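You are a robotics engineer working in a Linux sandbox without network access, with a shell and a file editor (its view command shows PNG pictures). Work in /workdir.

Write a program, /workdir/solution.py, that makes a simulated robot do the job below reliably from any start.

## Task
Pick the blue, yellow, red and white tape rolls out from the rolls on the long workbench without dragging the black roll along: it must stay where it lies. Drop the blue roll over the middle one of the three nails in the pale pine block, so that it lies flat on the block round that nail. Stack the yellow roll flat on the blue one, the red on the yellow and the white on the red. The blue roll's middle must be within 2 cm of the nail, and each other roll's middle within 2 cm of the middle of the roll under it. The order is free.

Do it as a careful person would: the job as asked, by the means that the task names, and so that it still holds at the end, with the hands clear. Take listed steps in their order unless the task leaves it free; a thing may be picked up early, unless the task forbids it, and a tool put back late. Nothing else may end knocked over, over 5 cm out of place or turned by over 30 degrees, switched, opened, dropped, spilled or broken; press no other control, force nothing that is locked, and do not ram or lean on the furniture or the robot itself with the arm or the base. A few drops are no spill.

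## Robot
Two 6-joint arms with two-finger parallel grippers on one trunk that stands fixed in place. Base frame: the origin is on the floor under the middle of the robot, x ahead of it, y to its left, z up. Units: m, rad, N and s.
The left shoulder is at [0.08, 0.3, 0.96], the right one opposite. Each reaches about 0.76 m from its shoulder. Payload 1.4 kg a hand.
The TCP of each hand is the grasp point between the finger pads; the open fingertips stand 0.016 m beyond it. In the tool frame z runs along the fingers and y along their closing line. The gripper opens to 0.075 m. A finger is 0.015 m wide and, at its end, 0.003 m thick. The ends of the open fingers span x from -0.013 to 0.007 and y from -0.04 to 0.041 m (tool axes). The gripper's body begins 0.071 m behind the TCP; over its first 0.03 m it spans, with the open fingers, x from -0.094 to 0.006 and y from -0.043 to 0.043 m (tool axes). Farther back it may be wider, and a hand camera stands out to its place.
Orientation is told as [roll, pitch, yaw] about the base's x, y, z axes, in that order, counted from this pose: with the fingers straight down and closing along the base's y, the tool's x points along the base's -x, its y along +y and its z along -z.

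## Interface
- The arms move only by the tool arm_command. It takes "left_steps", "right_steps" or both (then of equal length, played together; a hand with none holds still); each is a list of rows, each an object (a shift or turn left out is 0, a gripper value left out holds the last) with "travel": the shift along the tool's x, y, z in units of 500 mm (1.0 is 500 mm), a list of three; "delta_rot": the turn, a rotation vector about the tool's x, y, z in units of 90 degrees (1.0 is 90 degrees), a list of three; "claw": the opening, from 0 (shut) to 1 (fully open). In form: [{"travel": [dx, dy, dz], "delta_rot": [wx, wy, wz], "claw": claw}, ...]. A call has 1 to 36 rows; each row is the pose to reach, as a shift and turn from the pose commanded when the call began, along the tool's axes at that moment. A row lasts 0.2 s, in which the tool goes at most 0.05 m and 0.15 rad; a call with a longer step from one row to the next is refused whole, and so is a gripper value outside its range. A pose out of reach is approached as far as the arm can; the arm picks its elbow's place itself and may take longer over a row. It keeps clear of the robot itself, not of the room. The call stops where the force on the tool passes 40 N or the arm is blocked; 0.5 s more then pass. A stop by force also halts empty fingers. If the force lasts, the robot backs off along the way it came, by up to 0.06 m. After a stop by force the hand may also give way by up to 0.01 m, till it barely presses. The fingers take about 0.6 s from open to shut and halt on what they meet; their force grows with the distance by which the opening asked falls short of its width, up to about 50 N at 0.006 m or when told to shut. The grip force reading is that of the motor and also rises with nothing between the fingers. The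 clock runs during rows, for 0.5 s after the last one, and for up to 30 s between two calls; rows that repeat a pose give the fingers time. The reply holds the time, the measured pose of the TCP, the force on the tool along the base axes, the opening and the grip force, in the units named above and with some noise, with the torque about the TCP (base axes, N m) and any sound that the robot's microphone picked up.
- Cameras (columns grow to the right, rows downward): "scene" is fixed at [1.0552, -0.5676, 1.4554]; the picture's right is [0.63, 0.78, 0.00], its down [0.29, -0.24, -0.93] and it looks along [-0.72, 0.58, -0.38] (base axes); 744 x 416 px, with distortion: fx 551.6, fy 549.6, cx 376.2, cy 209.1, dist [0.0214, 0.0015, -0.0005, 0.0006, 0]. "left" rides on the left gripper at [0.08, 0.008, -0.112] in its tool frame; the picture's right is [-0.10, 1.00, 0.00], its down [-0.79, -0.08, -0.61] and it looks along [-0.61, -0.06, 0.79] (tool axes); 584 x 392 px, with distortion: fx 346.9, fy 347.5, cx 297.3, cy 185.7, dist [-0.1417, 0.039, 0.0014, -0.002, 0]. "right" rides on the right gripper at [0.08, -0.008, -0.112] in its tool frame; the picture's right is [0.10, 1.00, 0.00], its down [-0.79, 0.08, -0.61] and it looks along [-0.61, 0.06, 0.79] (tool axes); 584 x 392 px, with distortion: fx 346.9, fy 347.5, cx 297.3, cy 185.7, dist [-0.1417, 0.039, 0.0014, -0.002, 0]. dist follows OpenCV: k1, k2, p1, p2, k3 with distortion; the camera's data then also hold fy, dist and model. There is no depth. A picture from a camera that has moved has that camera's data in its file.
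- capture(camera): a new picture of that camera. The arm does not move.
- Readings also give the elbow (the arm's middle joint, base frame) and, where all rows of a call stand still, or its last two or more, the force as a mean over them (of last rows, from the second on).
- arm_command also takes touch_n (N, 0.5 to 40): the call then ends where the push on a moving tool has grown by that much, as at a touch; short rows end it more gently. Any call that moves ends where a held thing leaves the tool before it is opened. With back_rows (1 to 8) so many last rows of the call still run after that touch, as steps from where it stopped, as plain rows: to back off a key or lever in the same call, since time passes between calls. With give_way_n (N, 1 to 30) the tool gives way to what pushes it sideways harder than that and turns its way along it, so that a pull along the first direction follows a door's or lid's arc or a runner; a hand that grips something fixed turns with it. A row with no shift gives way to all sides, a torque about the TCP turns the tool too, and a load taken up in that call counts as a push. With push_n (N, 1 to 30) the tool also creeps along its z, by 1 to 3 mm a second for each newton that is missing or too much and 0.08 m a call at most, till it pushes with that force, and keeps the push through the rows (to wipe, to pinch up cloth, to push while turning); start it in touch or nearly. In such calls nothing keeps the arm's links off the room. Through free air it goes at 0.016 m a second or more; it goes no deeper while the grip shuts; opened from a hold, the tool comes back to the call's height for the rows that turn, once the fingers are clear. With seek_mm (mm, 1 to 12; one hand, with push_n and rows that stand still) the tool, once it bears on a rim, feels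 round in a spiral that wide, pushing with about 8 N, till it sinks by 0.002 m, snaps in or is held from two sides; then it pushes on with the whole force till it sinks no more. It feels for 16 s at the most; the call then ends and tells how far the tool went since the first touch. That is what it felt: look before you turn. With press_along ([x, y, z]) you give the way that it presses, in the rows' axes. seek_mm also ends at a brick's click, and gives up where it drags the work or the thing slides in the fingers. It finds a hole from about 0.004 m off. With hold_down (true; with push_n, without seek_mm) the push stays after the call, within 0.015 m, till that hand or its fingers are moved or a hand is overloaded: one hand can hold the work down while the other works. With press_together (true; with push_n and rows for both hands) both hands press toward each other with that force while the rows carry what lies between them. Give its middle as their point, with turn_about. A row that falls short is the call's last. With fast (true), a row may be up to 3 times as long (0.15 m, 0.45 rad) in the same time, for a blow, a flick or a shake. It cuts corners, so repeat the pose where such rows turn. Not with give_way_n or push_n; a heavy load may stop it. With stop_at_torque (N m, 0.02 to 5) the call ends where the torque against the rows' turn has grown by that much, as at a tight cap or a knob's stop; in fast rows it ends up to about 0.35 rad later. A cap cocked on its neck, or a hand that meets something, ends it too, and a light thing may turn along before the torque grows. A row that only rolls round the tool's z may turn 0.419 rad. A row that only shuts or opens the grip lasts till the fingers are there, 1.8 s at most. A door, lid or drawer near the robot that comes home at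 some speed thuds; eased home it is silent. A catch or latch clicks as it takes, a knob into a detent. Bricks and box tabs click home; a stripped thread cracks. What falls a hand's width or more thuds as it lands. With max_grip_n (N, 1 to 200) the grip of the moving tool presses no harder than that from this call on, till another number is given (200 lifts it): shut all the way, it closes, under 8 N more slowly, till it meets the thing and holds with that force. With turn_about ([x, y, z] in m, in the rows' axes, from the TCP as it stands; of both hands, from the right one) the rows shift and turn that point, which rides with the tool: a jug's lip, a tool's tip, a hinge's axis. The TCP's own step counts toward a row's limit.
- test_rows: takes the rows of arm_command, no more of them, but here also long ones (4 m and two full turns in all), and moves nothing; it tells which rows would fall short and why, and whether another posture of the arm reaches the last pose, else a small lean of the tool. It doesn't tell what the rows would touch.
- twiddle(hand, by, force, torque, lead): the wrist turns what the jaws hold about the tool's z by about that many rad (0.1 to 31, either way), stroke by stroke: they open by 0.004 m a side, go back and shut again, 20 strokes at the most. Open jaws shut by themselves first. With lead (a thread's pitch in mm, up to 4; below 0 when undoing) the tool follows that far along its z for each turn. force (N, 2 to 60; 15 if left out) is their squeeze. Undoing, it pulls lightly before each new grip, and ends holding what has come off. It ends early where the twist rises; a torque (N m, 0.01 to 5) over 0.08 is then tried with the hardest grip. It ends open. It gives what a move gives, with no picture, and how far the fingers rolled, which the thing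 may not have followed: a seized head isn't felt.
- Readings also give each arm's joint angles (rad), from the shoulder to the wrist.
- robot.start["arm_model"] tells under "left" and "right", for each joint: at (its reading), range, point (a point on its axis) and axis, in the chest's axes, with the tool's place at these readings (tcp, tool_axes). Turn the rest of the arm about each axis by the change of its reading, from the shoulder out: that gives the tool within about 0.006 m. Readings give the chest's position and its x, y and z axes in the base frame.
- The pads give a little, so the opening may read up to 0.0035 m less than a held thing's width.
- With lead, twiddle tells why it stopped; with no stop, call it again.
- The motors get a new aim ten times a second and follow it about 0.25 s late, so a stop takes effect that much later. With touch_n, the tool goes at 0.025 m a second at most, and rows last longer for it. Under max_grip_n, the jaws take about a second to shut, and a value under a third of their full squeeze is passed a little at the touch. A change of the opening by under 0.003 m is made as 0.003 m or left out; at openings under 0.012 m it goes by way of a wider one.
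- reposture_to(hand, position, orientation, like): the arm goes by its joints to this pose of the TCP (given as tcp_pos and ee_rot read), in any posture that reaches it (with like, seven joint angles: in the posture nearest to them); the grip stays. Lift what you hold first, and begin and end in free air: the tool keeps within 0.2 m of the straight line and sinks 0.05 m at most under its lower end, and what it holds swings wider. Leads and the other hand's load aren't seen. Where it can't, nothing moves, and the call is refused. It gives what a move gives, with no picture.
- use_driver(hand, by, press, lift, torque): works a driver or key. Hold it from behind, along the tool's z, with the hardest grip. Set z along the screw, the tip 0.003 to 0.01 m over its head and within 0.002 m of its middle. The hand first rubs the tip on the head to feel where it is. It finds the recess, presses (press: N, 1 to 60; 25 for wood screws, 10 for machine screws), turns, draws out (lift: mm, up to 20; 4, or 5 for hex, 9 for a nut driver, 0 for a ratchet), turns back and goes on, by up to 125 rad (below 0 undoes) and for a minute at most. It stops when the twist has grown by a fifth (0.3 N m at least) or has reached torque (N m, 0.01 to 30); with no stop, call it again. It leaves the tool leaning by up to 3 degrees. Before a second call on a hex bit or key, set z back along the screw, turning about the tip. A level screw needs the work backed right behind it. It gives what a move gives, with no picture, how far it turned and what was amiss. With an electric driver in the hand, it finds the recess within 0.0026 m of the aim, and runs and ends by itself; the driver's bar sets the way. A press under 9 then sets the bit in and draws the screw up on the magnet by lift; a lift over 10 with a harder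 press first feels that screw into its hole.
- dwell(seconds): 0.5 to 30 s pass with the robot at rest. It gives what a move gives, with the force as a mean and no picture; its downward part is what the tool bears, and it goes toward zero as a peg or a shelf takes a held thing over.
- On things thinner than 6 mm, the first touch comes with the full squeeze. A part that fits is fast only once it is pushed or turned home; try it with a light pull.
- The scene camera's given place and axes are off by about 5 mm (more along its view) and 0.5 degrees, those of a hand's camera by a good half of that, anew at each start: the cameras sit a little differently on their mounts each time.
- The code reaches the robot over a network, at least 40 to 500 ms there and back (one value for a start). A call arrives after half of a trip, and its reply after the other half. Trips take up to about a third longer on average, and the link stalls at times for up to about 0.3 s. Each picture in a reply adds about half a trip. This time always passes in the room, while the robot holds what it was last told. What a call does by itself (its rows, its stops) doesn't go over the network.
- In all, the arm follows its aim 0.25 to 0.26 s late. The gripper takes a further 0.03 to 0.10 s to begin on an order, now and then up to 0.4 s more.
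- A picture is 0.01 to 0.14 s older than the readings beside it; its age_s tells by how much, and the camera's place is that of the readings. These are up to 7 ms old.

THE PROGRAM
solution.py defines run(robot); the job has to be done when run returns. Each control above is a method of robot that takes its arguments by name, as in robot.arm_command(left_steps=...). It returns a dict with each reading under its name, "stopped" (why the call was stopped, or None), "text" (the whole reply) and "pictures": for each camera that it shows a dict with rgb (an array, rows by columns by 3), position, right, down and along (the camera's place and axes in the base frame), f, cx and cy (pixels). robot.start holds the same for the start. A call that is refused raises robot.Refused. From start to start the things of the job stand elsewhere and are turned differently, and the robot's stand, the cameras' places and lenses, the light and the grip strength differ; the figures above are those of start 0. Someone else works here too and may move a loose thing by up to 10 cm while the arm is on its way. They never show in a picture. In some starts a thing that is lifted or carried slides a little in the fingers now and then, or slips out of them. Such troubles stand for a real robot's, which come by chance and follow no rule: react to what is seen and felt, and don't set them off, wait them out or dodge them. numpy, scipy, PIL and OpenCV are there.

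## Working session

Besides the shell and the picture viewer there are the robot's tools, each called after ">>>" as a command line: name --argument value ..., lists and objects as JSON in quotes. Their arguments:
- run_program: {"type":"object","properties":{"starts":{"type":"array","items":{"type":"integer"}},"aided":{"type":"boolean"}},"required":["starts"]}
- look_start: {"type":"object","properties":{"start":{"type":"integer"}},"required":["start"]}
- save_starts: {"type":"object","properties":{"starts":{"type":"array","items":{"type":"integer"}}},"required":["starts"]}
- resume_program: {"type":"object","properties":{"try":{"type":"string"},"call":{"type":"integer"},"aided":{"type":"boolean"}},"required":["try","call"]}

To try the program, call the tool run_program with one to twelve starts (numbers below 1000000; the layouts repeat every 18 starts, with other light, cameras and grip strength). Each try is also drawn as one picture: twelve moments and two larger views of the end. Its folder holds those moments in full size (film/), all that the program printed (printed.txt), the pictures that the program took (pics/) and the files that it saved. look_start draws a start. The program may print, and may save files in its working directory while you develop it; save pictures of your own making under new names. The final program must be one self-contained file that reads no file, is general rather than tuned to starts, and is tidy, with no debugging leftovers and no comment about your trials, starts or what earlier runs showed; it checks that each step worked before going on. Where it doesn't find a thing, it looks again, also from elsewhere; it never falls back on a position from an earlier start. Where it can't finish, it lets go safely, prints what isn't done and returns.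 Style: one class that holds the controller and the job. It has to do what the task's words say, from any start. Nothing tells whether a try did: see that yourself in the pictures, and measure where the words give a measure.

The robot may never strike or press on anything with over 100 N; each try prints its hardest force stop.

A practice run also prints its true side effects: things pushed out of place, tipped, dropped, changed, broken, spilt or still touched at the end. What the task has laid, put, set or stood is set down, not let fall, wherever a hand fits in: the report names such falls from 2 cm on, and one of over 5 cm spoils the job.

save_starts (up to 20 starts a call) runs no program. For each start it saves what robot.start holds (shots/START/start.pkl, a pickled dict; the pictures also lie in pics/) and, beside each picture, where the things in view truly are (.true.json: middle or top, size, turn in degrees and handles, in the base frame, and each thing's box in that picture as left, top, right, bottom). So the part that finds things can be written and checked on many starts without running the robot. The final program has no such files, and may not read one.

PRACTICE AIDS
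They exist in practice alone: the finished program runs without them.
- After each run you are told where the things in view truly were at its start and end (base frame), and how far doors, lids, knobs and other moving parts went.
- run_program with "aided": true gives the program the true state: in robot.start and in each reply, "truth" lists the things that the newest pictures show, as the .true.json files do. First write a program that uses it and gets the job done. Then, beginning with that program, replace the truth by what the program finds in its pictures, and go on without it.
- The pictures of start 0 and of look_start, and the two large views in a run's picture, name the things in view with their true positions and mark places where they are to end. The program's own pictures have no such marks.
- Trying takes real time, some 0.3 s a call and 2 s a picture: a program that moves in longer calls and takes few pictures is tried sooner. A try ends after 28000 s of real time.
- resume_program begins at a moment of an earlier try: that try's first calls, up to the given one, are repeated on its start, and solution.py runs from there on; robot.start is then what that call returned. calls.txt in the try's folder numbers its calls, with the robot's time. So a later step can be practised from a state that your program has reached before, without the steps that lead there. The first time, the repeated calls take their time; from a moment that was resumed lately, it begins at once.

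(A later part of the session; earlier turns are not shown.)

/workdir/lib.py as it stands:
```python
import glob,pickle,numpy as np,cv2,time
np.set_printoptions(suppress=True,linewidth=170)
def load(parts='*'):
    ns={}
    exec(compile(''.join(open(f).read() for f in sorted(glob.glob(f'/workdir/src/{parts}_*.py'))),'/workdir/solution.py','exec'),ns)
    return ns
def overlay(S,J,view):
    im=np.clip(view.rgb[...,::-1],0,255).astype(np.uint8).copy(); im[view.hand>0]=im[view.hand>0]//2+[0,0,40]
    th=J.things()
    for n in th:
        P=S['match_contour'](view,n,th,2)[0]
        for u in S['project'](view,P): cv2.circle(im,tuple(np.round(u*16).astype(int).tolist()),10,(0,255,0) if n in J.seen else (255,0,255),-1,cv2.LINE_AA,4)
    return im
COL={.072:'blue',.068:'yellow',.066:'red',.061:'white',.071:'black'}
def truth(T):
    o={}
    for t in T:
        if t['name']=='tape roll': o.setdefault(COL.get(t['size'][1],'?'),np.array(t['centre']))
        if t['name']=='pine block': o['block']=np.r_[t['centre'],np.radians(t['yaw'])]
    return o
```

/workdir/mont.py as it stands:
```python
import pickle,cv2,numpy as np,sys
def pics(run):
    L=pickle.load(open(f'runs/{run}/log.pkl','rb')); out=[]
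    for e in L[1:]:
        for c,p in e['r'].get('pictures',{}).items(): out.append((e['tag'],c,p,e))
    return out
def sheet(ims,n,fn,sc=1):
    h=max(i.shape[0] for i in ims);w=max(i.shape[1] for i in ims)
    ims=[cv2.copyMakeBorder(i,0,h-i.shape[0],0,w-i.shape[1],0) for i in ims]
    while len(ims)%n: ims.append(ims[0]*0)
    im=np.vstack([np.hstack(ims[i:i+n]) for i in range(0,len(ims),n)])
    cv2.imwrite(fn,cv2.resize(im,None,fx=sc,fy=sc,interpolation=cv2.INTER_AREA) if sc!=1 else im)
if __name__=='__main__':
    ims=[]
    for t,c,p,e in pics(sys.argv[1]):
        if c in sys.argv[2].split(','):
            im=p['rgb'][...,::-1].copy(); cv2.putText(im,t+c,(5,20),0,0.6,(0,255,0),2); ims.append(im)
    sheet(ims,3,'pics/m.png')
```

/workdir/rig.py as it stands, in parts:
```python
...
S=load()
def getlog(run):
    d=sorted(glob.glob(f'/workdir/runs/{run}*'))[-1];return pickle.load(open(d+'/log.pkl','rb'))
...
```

View /workdir/pics/m.png

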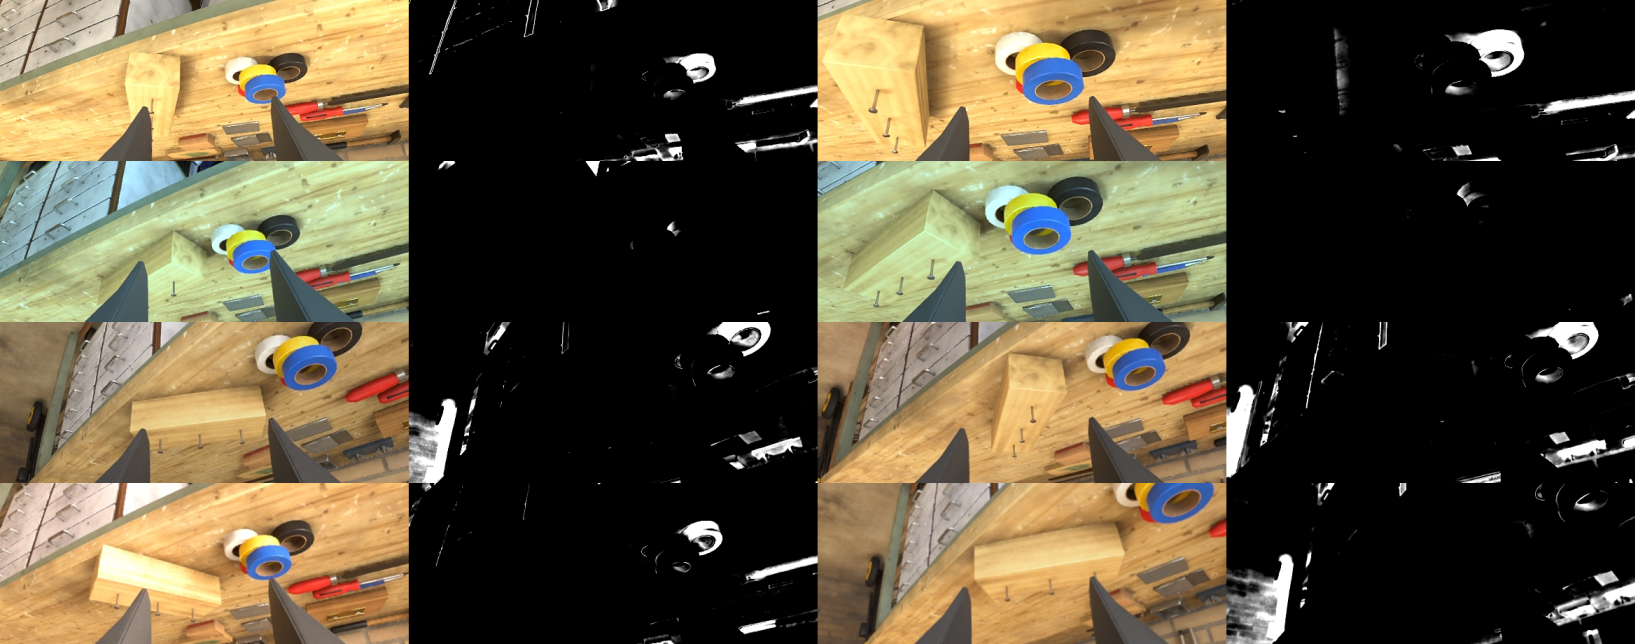

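```bash
cd /workdir && ls shots | wc -l; grep -h edge runs/015_start101/notes.txt; cat > t_cast.py <<'E'
from rig import *
rows=[]
for d in sorted(glob.glob('runs/0[01]*_start*')):
    if not os.path.exists(d+'/log.pkl') or int(d[5:8])<9: continue
    L=pickle.load(open(d+'/log.pkl','rb'))
    for cam in ('left','right','scene'):
        i=next((i for i,e in enumerate(L) if e['f']=='capture' and cam in e['r']['pictures']),None)
        if i is None: continue
        v=S['make_view'](L[i]['r']['pictures'][cam]);t=S['tints'](v)
        if cam!='scene':
            dbg=L[i].get('dbg')
            if not dbg: continue
            v.hand=np.unpackbits(dbg['hand'])[:v.hand.size].reshape(v.hand.shape);m=cv2.erode(v.hand,np.ones((15,15),np.uint8))>0;fing=np.median(t[m],0)
        else: fing=np.zeros(3)
        px=S['project'](v,S['grid'](np.arange(0.5,0.85,0.01),np.arange(-0.4,0.5,0.01),[0.93]));val=S['sample'](t,px[S['in_sight'](v,px)])
        old=S['bench_tint'](v);lo=val[(val[:,0]>-.15)&(val[:,0]<.45)&(val[:,1]<-.15)&(val[:,1]>-.8)]
        rows.append((d[5:],cam,np.median(lo,0),len(lo)/len(val),old[0],fing))
for c in ('left','right','scene'):
    R=[r for r in rows if r[1]==c];print(c,len(R),'wood',np.round(np.percentile([r[2] for r in R],[0,5,50,95,100],axis=0).T,2).tolist(),'finger',np.round(np.percentile([r[5] for r in R],[0,5,50,95,100],axis=0).T,2).tolist())
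rows.sort(key=lambda r:r[2][0])
for r in rows[:14]+rows[-5:]: print(r[0],r[1],np.round(r[2],2),'%.2f'%r[3],np.round(r[4],2),np.round(r[5],2))
E
python3 t_cast.py
```

```text
18
[5] edge [ 0.434 -0.03 ] 0.43
[7] edge [ 0.504 -0.07 ] 0.31
[10] edge [ 0.462 -0.02 ] 1.35
[12] edge [ 0.46 -0.02] 1.37
left 57 wood [[-0.06, 0.1, 0.2, 0.25, 0.28], [-0.49, -0.48, -0.44, -0.38, -0.32], [5.02, 5.05, 5.25, 5.42, 5.56]] finger [[-0.22, -0.08, 0.03, 0.08, 0.14], [-0.12, -0.09, -0.03, 0.03, 0.08], [4.42, 4.48, 4.66, 4.89, 5.01]]
right 56 wood [[0.11, 0.16, 0.21, 0.25, 0.26], [-0.5, -0.5, -0.45, -0.4, -0.33], [4.95, 5.04, 5.19, 5.36, 5.43]] finger [[0.0, 0.04, 0.08, 0.13, 0.14], [-0.2, -0.16, -0.12, -0.04, -0.03], [3.81, 3.92, 4.22, 4.43, 4.56]]
scene 57 wood [[0.07, 0.13, 0.18, 0.23, 0.24], [-0.47, -0.45, -0.38, -0.29, -0.26], [4.95, 5.02, 5.21, 5.36, 5.47]] finger [[0.0, 0.0, 0.0, 0.0, 0.0], [0.0, 0.0, 0.0, 0.0, 0.0], [0.0, 0.0, 0.0, 0.0, 0.0]]
015_start101 left [-0.06 -0.32  5.36] 0.92 [ 0.08 -0.32  4.53] [-0.22  0.06  4.6 ]
012_start10 left [ 0.02 -0.41  5.56] 0.88 [ 0.12 -0.45  5.46] [ 0.01 -0.05  4.91]
015_start102 scene [ 0.07 -0.3   5.33] 0.83 [ 0.09 -0.32  5.27] [0. 0. 0.]
015_start105 left [ 0.1  -0.39  5.26] 0.88 [ 0.1  -0.39  5.26] [-0.11  0.08  4.51]
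015_start106 left [ 0.1  -0.36  5.46] 0.89 [ 0.12 -0.37  5.44] [-0.01 -0.03  4.62]
014_start9010 left [ 0.11 -0.44  5.29] 0.95 [ 0.11 -0.44  5.29] [-0.08 -0.01  4.49]
015_start9010 left [ 0.11 -0.44  5.29] 0.96 [ 0.11 -0.44  5.29] [-0.08 -0.01  4.49]
014_start4016 left [ 0.11 -0.39  5.47] 0.90 [ 0.14 -0.4   5.44] [ 0.07 -0.03  4.57]
014_start250000 scene [ 0.11 -0.33  5.47] 0.73 [ 0.13 -0.35  5.44] [0. 0. 0.]
011_start6 right [ 0.11 -0.33  5.36] 0.84 [ 0.12 -0.34  5.37] [ 0.01 -0.04  4.41]
011_start6 scene [ 0.12 -0.26  5.31] 0.77 [ 0.13 -0.27  5.28] [0. 0. 0.]
015_start106 right [ 0.12 -0.36  5.36] 0.92 [ 0.13 -0.36  5.35] [ 0.03 -0.04  4.34]
010_start3 left [ 0.13 -0.39  5.21] 0.89 [ 0.13 -0.39  5.21] [-0.09  0.05  4.79]
016_start48 left [ 0.13 -0.4   5.14] 0.89 [ 0.14 -0.4   5.14] [-0.06  0.01  4.73]
013_start3003 right [ 0.26 -0.48  5.23] 0.87 [ 0.26 -0.48  5.23] [ 0.14 -0.14  4.13]
016_start44 left [ 0.26 -0.46  5.19] 0.89 [ 0.26 -0.46  5.18] [ 0.1  -0.08  4.77]
012_start11 right [ 0.26 -0.46  5.17] 0.87 [ 0.26 -0.47  5.17] [ 0.14 -0.13  4.2 ]
011_start4 left [ 0.28 -0.46  5.02] 0.89 [ 0.28 -0.46  5.02] [ 0.06 -0.01  4.59]
014_start10031 left [ 0.28 -0.47  5.25] 0.92 [ 0.28 -0.47  5.25] [ 0.14 -0.09  4.68]
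```

>>> save_starts --starts '[500,501,502,503,504,505,506,507,508,509,510,511,512,513,514,515,516,517,518,519]'

```text
shots/500: start.pkl, pics/000_scene.true.json, pics/000_right.true.json, pics/000_left.true.json
shots/501: start.pkl, pics/000_scene.true.json, pics/000_right.true.json, pics/000_left.true.json
shots/502: start.pkl, pics/000_scene.true.json, pics/000_right.true.json, pics/000_left.true.json
shots/503: start.pkl, pics/000_scene.true.json, pics/000_right.true.json, pics/000_left.true.json
shots/504: start.pkl, pics/000_scene.true.json, pics/000_right.true.json, pics/000_left.true.json
shots/505: start.pkl, pics/000_scene.true.json, pics/000_right.true.json, pics/000_left.true.json
shots/506: start.pkl, pics/000_scene.true.json, pics/000_right.true.json, pics/000_left.true.json
shots/507: start.pkl, pics/000_scene.true.json, pics/000_right.true.json, pics/000_left.true.json
shots/508: start.pkl, pics/000_scene.true.json, pics/000_right.true.json, pics/000_left.true.json
shots/509: start.pkl, pics/000_scene.true.json, pics/000_right.true.json, pics/000_left.true.json
shots/510: start.pkl, pics/000_scene.true.json, pics/000_right.true.json, pics/000_left.true.json
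shots/511: start.pkl, pics/000_scene.true.json, pics/000_right.true.json, pics/000_left.true.json
shots/512: start.pkl, pics/000_scene.true.json, pics/000_right.true.json, pics/000_left.true.json
shots/513: start.pkl, pics/000_scene.true.json, pics/000_right.true.json, pics/000_left.true.json
shots/514: start.pkl, pics/000_scene.true.json, pics/000_right.true.json, pics/000_left.true.json
shots/515: start.pkl, pics/000_scene.true.json, pics/000_right.true.json, pics/000_left.true.json
shots/516: start.pkl, pics/000_scene.true.json, pics/000_right.true.json, pics/000_left.true.json
shots/517: start.pkl, pics/000_scene.true.json, pics/000_right.true.json, pics/000_left.true.json
shots/518: start.pkl, pics/000_scene.true.json, pics/000_right.true.json, pics/000_left.true.json
shots/519: start.pkl, pics/000_scene.true.json, pics/000_right.true.json, pics/000_left.true.json
```

```bash
cd /workdir && cat > t_cast2.py <<'E'
from rig import *
def fing(start,cam,pic=None):
    J=S['TapeStacker'](type('R',(),dict(start=start))());v=S['make_view'](pic or start['pictures'][cam])
    m=cv2.erode(S['hand_mask'](v,J.mount[cam],.075,0),np.ones((21,21),np.uint8))>0;return np.median(S['tints'](v)[m],0)
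if __name__=='__main__':
  for r in '015_start101 012_start10 015_start105 014_start9010 010_start3 011_start4 014_start10031 016_start50'.split():
    L=getlog(r);print(r,[np.round(fing(L[0]['r'],'left',e['r']['pictures']['left']),2).tolist() for e in [e for e in L if e['f'] in('start','capture') and 'left' in e['r']['pictures']][:12:3]])
E
python3 t_cast2.py
```

```text
015_start101 [[-0.2199999988079071, 0.07000000029802322, 4.659999847412109], [-0.2199999988079071, 0.05999999865889549, 4.510000228881836], [-0.20999999344348907, 0.05999999865889549, 4.380000114440918], [-0.1899999976158142, 0.019999999552965164, 4.539999961853027]]
012_start10 [[0.0, -0.05000000074505806, 4.840000152587891], [0.029999999329447746, -0.07999999821186066, 4.639999866485596], [0.03999999910593033, -0.09000000357627869, 4.590000152587891], [0.029999999329447746, -0.07000000029802322, 4.730000019073486]]
015_start105 [[-0.10000000149011612, 0.03999999910593033, 4.449999809265137], [-0.05999999865889549, 0.0, 4.300000190734863], [-0.019999999552965164, -0.03999999910593033, 4.179999828338623], [-0.019999999552965164, -0.029999999329447746, 4.210000038146973]]
014_start9010 [[-0.07000000029802322, -0.029999999329447746, 4.590000152587891], [-0.05999999865889549, -0.019999999552965164, 4.489999771118164], [-0.029999999329447746, -0.07000000029802322, 4.460000038146973], [-0.03999999910593033, -0.05000000074505806, 4.519999980926514]]
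010_start3 [[-0.09000000357627869, 0.03999999910593033, 4.849999904632568], [-0.05999999865889549, 0.019999999552965164, 4.619999885559082], [-0.03999999910593033, 0.0, 4.550000190734863], [-0.05999999865889549, 0.019999999552965164, 4.730000019073486]]
011_start4 [[0.05000000074505806, -0.009999999776482582, 4.619999885559082], [0.10999999940395355, -0.07000000029802322, 4.230000019073486], [0.14000000059604645, -0.10000000149011612, 4.289999961853027], [0.10999999940395355, -0.05999999865889549, 4.489999771118164]]
014_start10031 [[0.14000000059604645, -0.10000000149011612, 4.679999828338623], [0.1899999976158142, -0.17000000178813934, 4.179999828338623], [0.23999999463558197, -0.27000001072883606, 4.239999771118164], [0.2199999988079071, -0.20999999344348907, 4.320000171661377]]
016_start50 [[0.029999999329447746, -0.09000000357627869, 4.730000019073486], [0.05000000074505806, -0.09000000357627869, 4.619999885559082], [0.07000000029802322, -0.11999999731779099, 4.510000228881836], [0.09000000357627869, -0.14000000059604645, 4.519999980926514]]
```

>>> save_starts --starts '[520,521,522,523,524,525,526,527,528,529,530,531,532,533,534,535,536,537,538,539]'

```text
shots/520: start.pkl, pics/000_scene.true.json, pics/000_right.true.json, pics/000_left.true.json
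shots/521: start.pkl, pics/000_scene.true.json, pics/000_right.true.json, pics/000_left.true.json
shots/522: start.pkl, pics/000_scene.true.json, pics/000_right.true.json, pics/000_left.true.json
shots/523: start.pkl, pics/000_scene.true.json, pics/000_right.true.json, pics/000_left.true.json
shots/524: start.pkl, pics/000_scene.true.json, pics/000_right.true.json, pics/000_left.true.json
shots/525: start.pkl, pics/000_scene.true.json, pics/000_right.true.json, pics/000_left.true.json
shots/526: start.pkl, pics/000_scene.true.json, pics/000_right.true.json, pics/000_left.true.json
shots/527: start.pkl, pics/000_scene.true.json, pics/000_right.true.json, pics/000_left.true.json
shots/528: start.pkl, pics/000_scene.true.json, pics/000_right.true.json, pics/000_left.true.json
shots/529: start.pkl, pics/000_scene.true.json, pics/000_right.true.json, pics/000_left.true.json
shots/530: start.pkl, pics/000_scene.true.json, pics/000_right.true.json, pics/000_left.true.json
shots/531: start.pkl, pics/000_scene.true.json, pics/000_right.true.json, pics/000_left.true.json
shots/532: start.pkl, pics/000_scene.true.json, pics/000_right.true.json, pics/000_left.true.json
shots/533: start.pkl, pics/000_scene.true.json, pics/000_right.true.json, pics/000_left.true.json
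shots/534: start.pkl, pics/000_scene.true.json, pics/000_right.true.json, pics/000_left.true.json
shots/535: start.pkl, pics/000_scene.true.json, pics/000_right.true.json, pics/000_left.true.json
shots/536: start.pkl, pics/000_scene.true.json, pics/000_right.true.json, pics/000_left.true.json
shots/537: start.pkl, pics/000_scene.true.json, pics/000_right.true.json, pics/000_left.true.json
shots/538: start.pkl, pics/000_scene.true.json, pics/000_right.true.json, pics/000_left.true.json
shots/539: start.pkl, pics/000_scene.true.json, pics/000_right.true.json, pics/000_left.true.json
```

>>> save_starts --starts '[540,541,542,543,544,545,546,547,548,549,550,551,552,553,554,555,556,557,558,559]'

```text
shots/540: start.pkl, pics/000_scene.true.json, pics/000_right.true.json, pics/000_left.true.json
shots/541: start.pkl, pics/000_scene.true.json, pics/000_right.true.json, pics/000_left.true.json
shots/542: start.pkl, pics/000_scene.true.json, pics/000_right.true.json, pics/000_left.true.json
shots/543: start.pkl, pics/000_scene.true.json, pics/000_right.true.json, pics/000_left.true.json
shots/544: start.pkl, pics/000_scene.true.json, pics/000_right.true.json, pics/000_left.true.json
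shots/545: start.pkl, pics/000_scene.true.json, pics/000_right.true.json, pics/000_left.true.json
shots/546: start.pkl, pics/000_scene.true.json, pics/000_right.true.json, pics/000_left.true.json
shots/547: start.pkl, pics/000_scene.true.json, pics/000_right.true.json, pics/000_left.true.json
shots/548: start.pkl, pics/000_scene.true.json, pics/000_right.true.json, pics/000_left.true.json
shots/549: start.pkl, pics/000_scene.true.json, pics/000_right.true.json, pics/000_left.true.json
shots/550: start.pkl, pics/000_scene.true.json, pics/000_right.true.json, pics/000_left.true.json
shots/551: start.pkl, pics/000_scene.true.json, pics/000_right.true.json, pics/000_left.true.json
shots/552: start.pkl, pics/000_scene.true.json, pics/000_right.true.json, pics/000_left.true.json
shots/553: start.pkl, pics/000_scene.true.json, pics/000_right.true.json, pics/000_left.true.json
shots/554: start.pkl, pics/000_scene.true.json, pics/000_right.true.json, pics/000_left.true.json
shots/555: start.pkl, pics/000_scene.true.json, pics/000_right.true.json, pics/000_left.true.json
shots/556: start.pkl, pics/000_scene.true.json, pics/000_right.true.json, pics/000_left.true.json
shots/557: start.pkl, pics/000_scene.true.json, pics/000_right.true.json, pics/000_left.true.json
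shots/558: start.pkl, pics/000_scene.true.json, pics/000_right.true.json, pics/000_left.true.json
shots/559: start.pkl, pics/000_scene.true.json, pics/000_right.true.json, pics/000_left.true.json
```

>>> save_starts --starts '[560,561,562,563,564,565,566,567,568,569,570,571,572,573,574,575,576,577,578,579]'

```text
shots/560: start.pkl, pics/000_scene.true.json, pics/000_right.true.json, pics/000_left.true.json
shots/561: start.pkl, pics/000_scene.true.json, pics/000_right.true.json, pics/000_left.true.json
shots/562: start.pkl, pics/000_scene.true.json, pics/000_right.true.json, pics/000_left.true.json
shots/563: start.pkl, pics/000_scene.true.json, pics/000_right.true.json, pics/000_left.true.json
shots/564: start.pkl, pics/000_scene.true.json, pics/000_right.true.json, pics/000_left.true.json
shots/565: start.pkl, pics/000_scene.true.json, pics/000_right.true.json, pics/000_left.true.json
shots/566: start.pkl, pics/000_scene.true.json, pics/000_right.true.json, pics/000_left.true.json
shots/567: start.pkl, pics/000_scene.true.json, pics/000_right.true.json, pics/000_left.true.json
shots/568: start.pkl, pics/000_scene.true.json, pics/000_right.true.json, pics/000_left.true.json
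shots/569: start.pkl, pics/000_scene.true.json, pics/000_right.true.json, pics/000_left.true.json
shots/570: start.pkl, pics/000_scene.true.json, pics/000_right.true.json, pics/000_left.true.json
shots/571: start.pkl, pics/000_scene.true.json, pics/000_right.true.json, pics/000_left.true.json
shots/572: start.pkl, pics/000_scene.true.json, pics/000_right.true.json, pics/000_left.true.json
shots/573: start.pkl, pics/000_scene.true.json, pics/000_right.true.json, pics/000_left.true.json
shots/574: start.pkl, pics/000_scene.true.json, pics/000_right.true.json, pics/000_left.true.json
shots/575: start.pkl, pics/000_scene.true.json, pics/000_right.true.json, pics/000_left.true.json
shots/576: start.pkl, pics/000_scene.true.json, pics/000_right.true.json, pics/000_left.true.json
shots/577: start.pkl, pics/000_scene.true.json, pics/000_right.true.json, pics/000_left.true.json
shots/578: start.pkl, pics/000_scene.true.json, pics/000_right.true.json, pics/000_left.true.json
shots/579: start.pkl, pics/000_scene.true.json, pics/000_right.true.json, pics/000_left.true.json
```

```bash
cd /workdir && cat > t_cast3.py <<'E'
from t_cast2 import *
rows=[]
for d in sorted(glob.glob('shots/*')):
    st=pickle.load(open(d+'/start.pkl','rb'));v=S['make_view'](st['pictures']['scene']);t=S['tints'](v)
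    px=S['project'](v,S['grid'](np.arange(0.5,0.85,0.01),np.arange(-0.4,0.5,0.01),[0.93]));val=S['sample'](t,px[S['in_sight'](v,px)]);lo=val[(val[:,0]>-.15)&(val[:,0]<.45)&(val[:,1]<-.15)&(val[:,1]>-.8)]
    rows.append(np.r_[int(d[6:]),fing(st,'left'),fing(st,'right'),np.median(lo,0)])
R=np.array(rows);np.set_printoptions(suppress=True,linewidth=200);print(len(R));print(np.round(np.percentile(R[:,1:],[0,5,50,95,100],axis=0),2))
for c,n in zip(range(1,10),'Lr Lb Ll Rr Rb Rl Sr Sb Sl'.split()):
    o=R[:,c].argsort();print(n,[(int(R[i,0]),round(R[i,c],2)) for i in o[:3]],[(int(R[i,0]),round(R[i,c],2)) for i in o[-3:]])
E
python3 t_cast3.py | sed 's/np.float64//g'
```

```text
98
[[-0.09 -0.13  4.32 -0.04 -0.23  4.23  0.05 -0.48  4.99]
 [-0.02 -0.1   4.41 -0.01 -0.12  4.28  0.14 -0.45  5.03]
 [ 0.03 -0.04  4.62  0.05 -0.07  4.49  0.19 -0.38  5.23]
 [ 0.11  0.01  4.81  0.11 -0.01  4.67  0.24 -0.29  5.4 ]
 [ 0.13  0.04  4.88  0.28  0.02  4.78  0.29 -0.26  5.53]]
Lr [(3, np.float32(-0.09)), (542, np.float32(-0.06)), (14, np.float32(-0.03))] [(502, np.float32(0.11)), (503, np.float32(0.12)), (541, np.float32(0.13))]
Lb [(513, np.float32(-0.13)), (2, np.float32(-0.11)), (536, np.float32(-0.1))] [(557, np.float32(0.03)), (518, np.float32(0.03)), (3, np.float32(0.04))]
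Ll [(523, np.float32(4.32)), (502, np.float32(4.35)), (568, np.float32(4.38))] [(564, np.float32(4.85)), (3, np.float32(4.85)), (546, np.float32(4.88))]
Rr [(6, np.float32(-0.04)), (577, np.float32(-0.03)), (562, np.float32(-0.03))] [(11, np.float32(0.12)), (510, np.float32(0.13)), (504, np.float32(0.28))]
Rb [(504, np.float32(-0.23)), (550, np.float32(-0.15)), (10, np.float32(-0.14))] [(562, np.float32(-0.0)), (6, np.float32(0.01)), (577, np.float32(0.02))]
Rl [(517, np.float32(4.23)), (510, np.float32(4.23)), (518, np.float32(4.24))] [(572, np.float32(4.69)), (542, np.float32(4.77)), (509, np.float32(4.78))]
Sr [(504, np.float32(0.05)), (6, np.float32(0.12)), (554, np.float32(0.13))] [(558, np.float32(0.25)), (540, np.float32(0.26)), (541, np.float32(0.29))]
Sb [(517, np.float32(-0.48)), (550, np.float32(-0.48)), (10, np.float32(-0.47))] [(15, np.float32(-0.28)), (562, np.float32(-0.26)), (6, np.float32(-0.26))]
Sl [(1, np.float32(4.99)), (527, np.float32(5.01)), (2, np.float32(5.01))] [(554, np.float32(5.43)), (509, np.float32(5.43)), (504, np.float32(5.53))]
```

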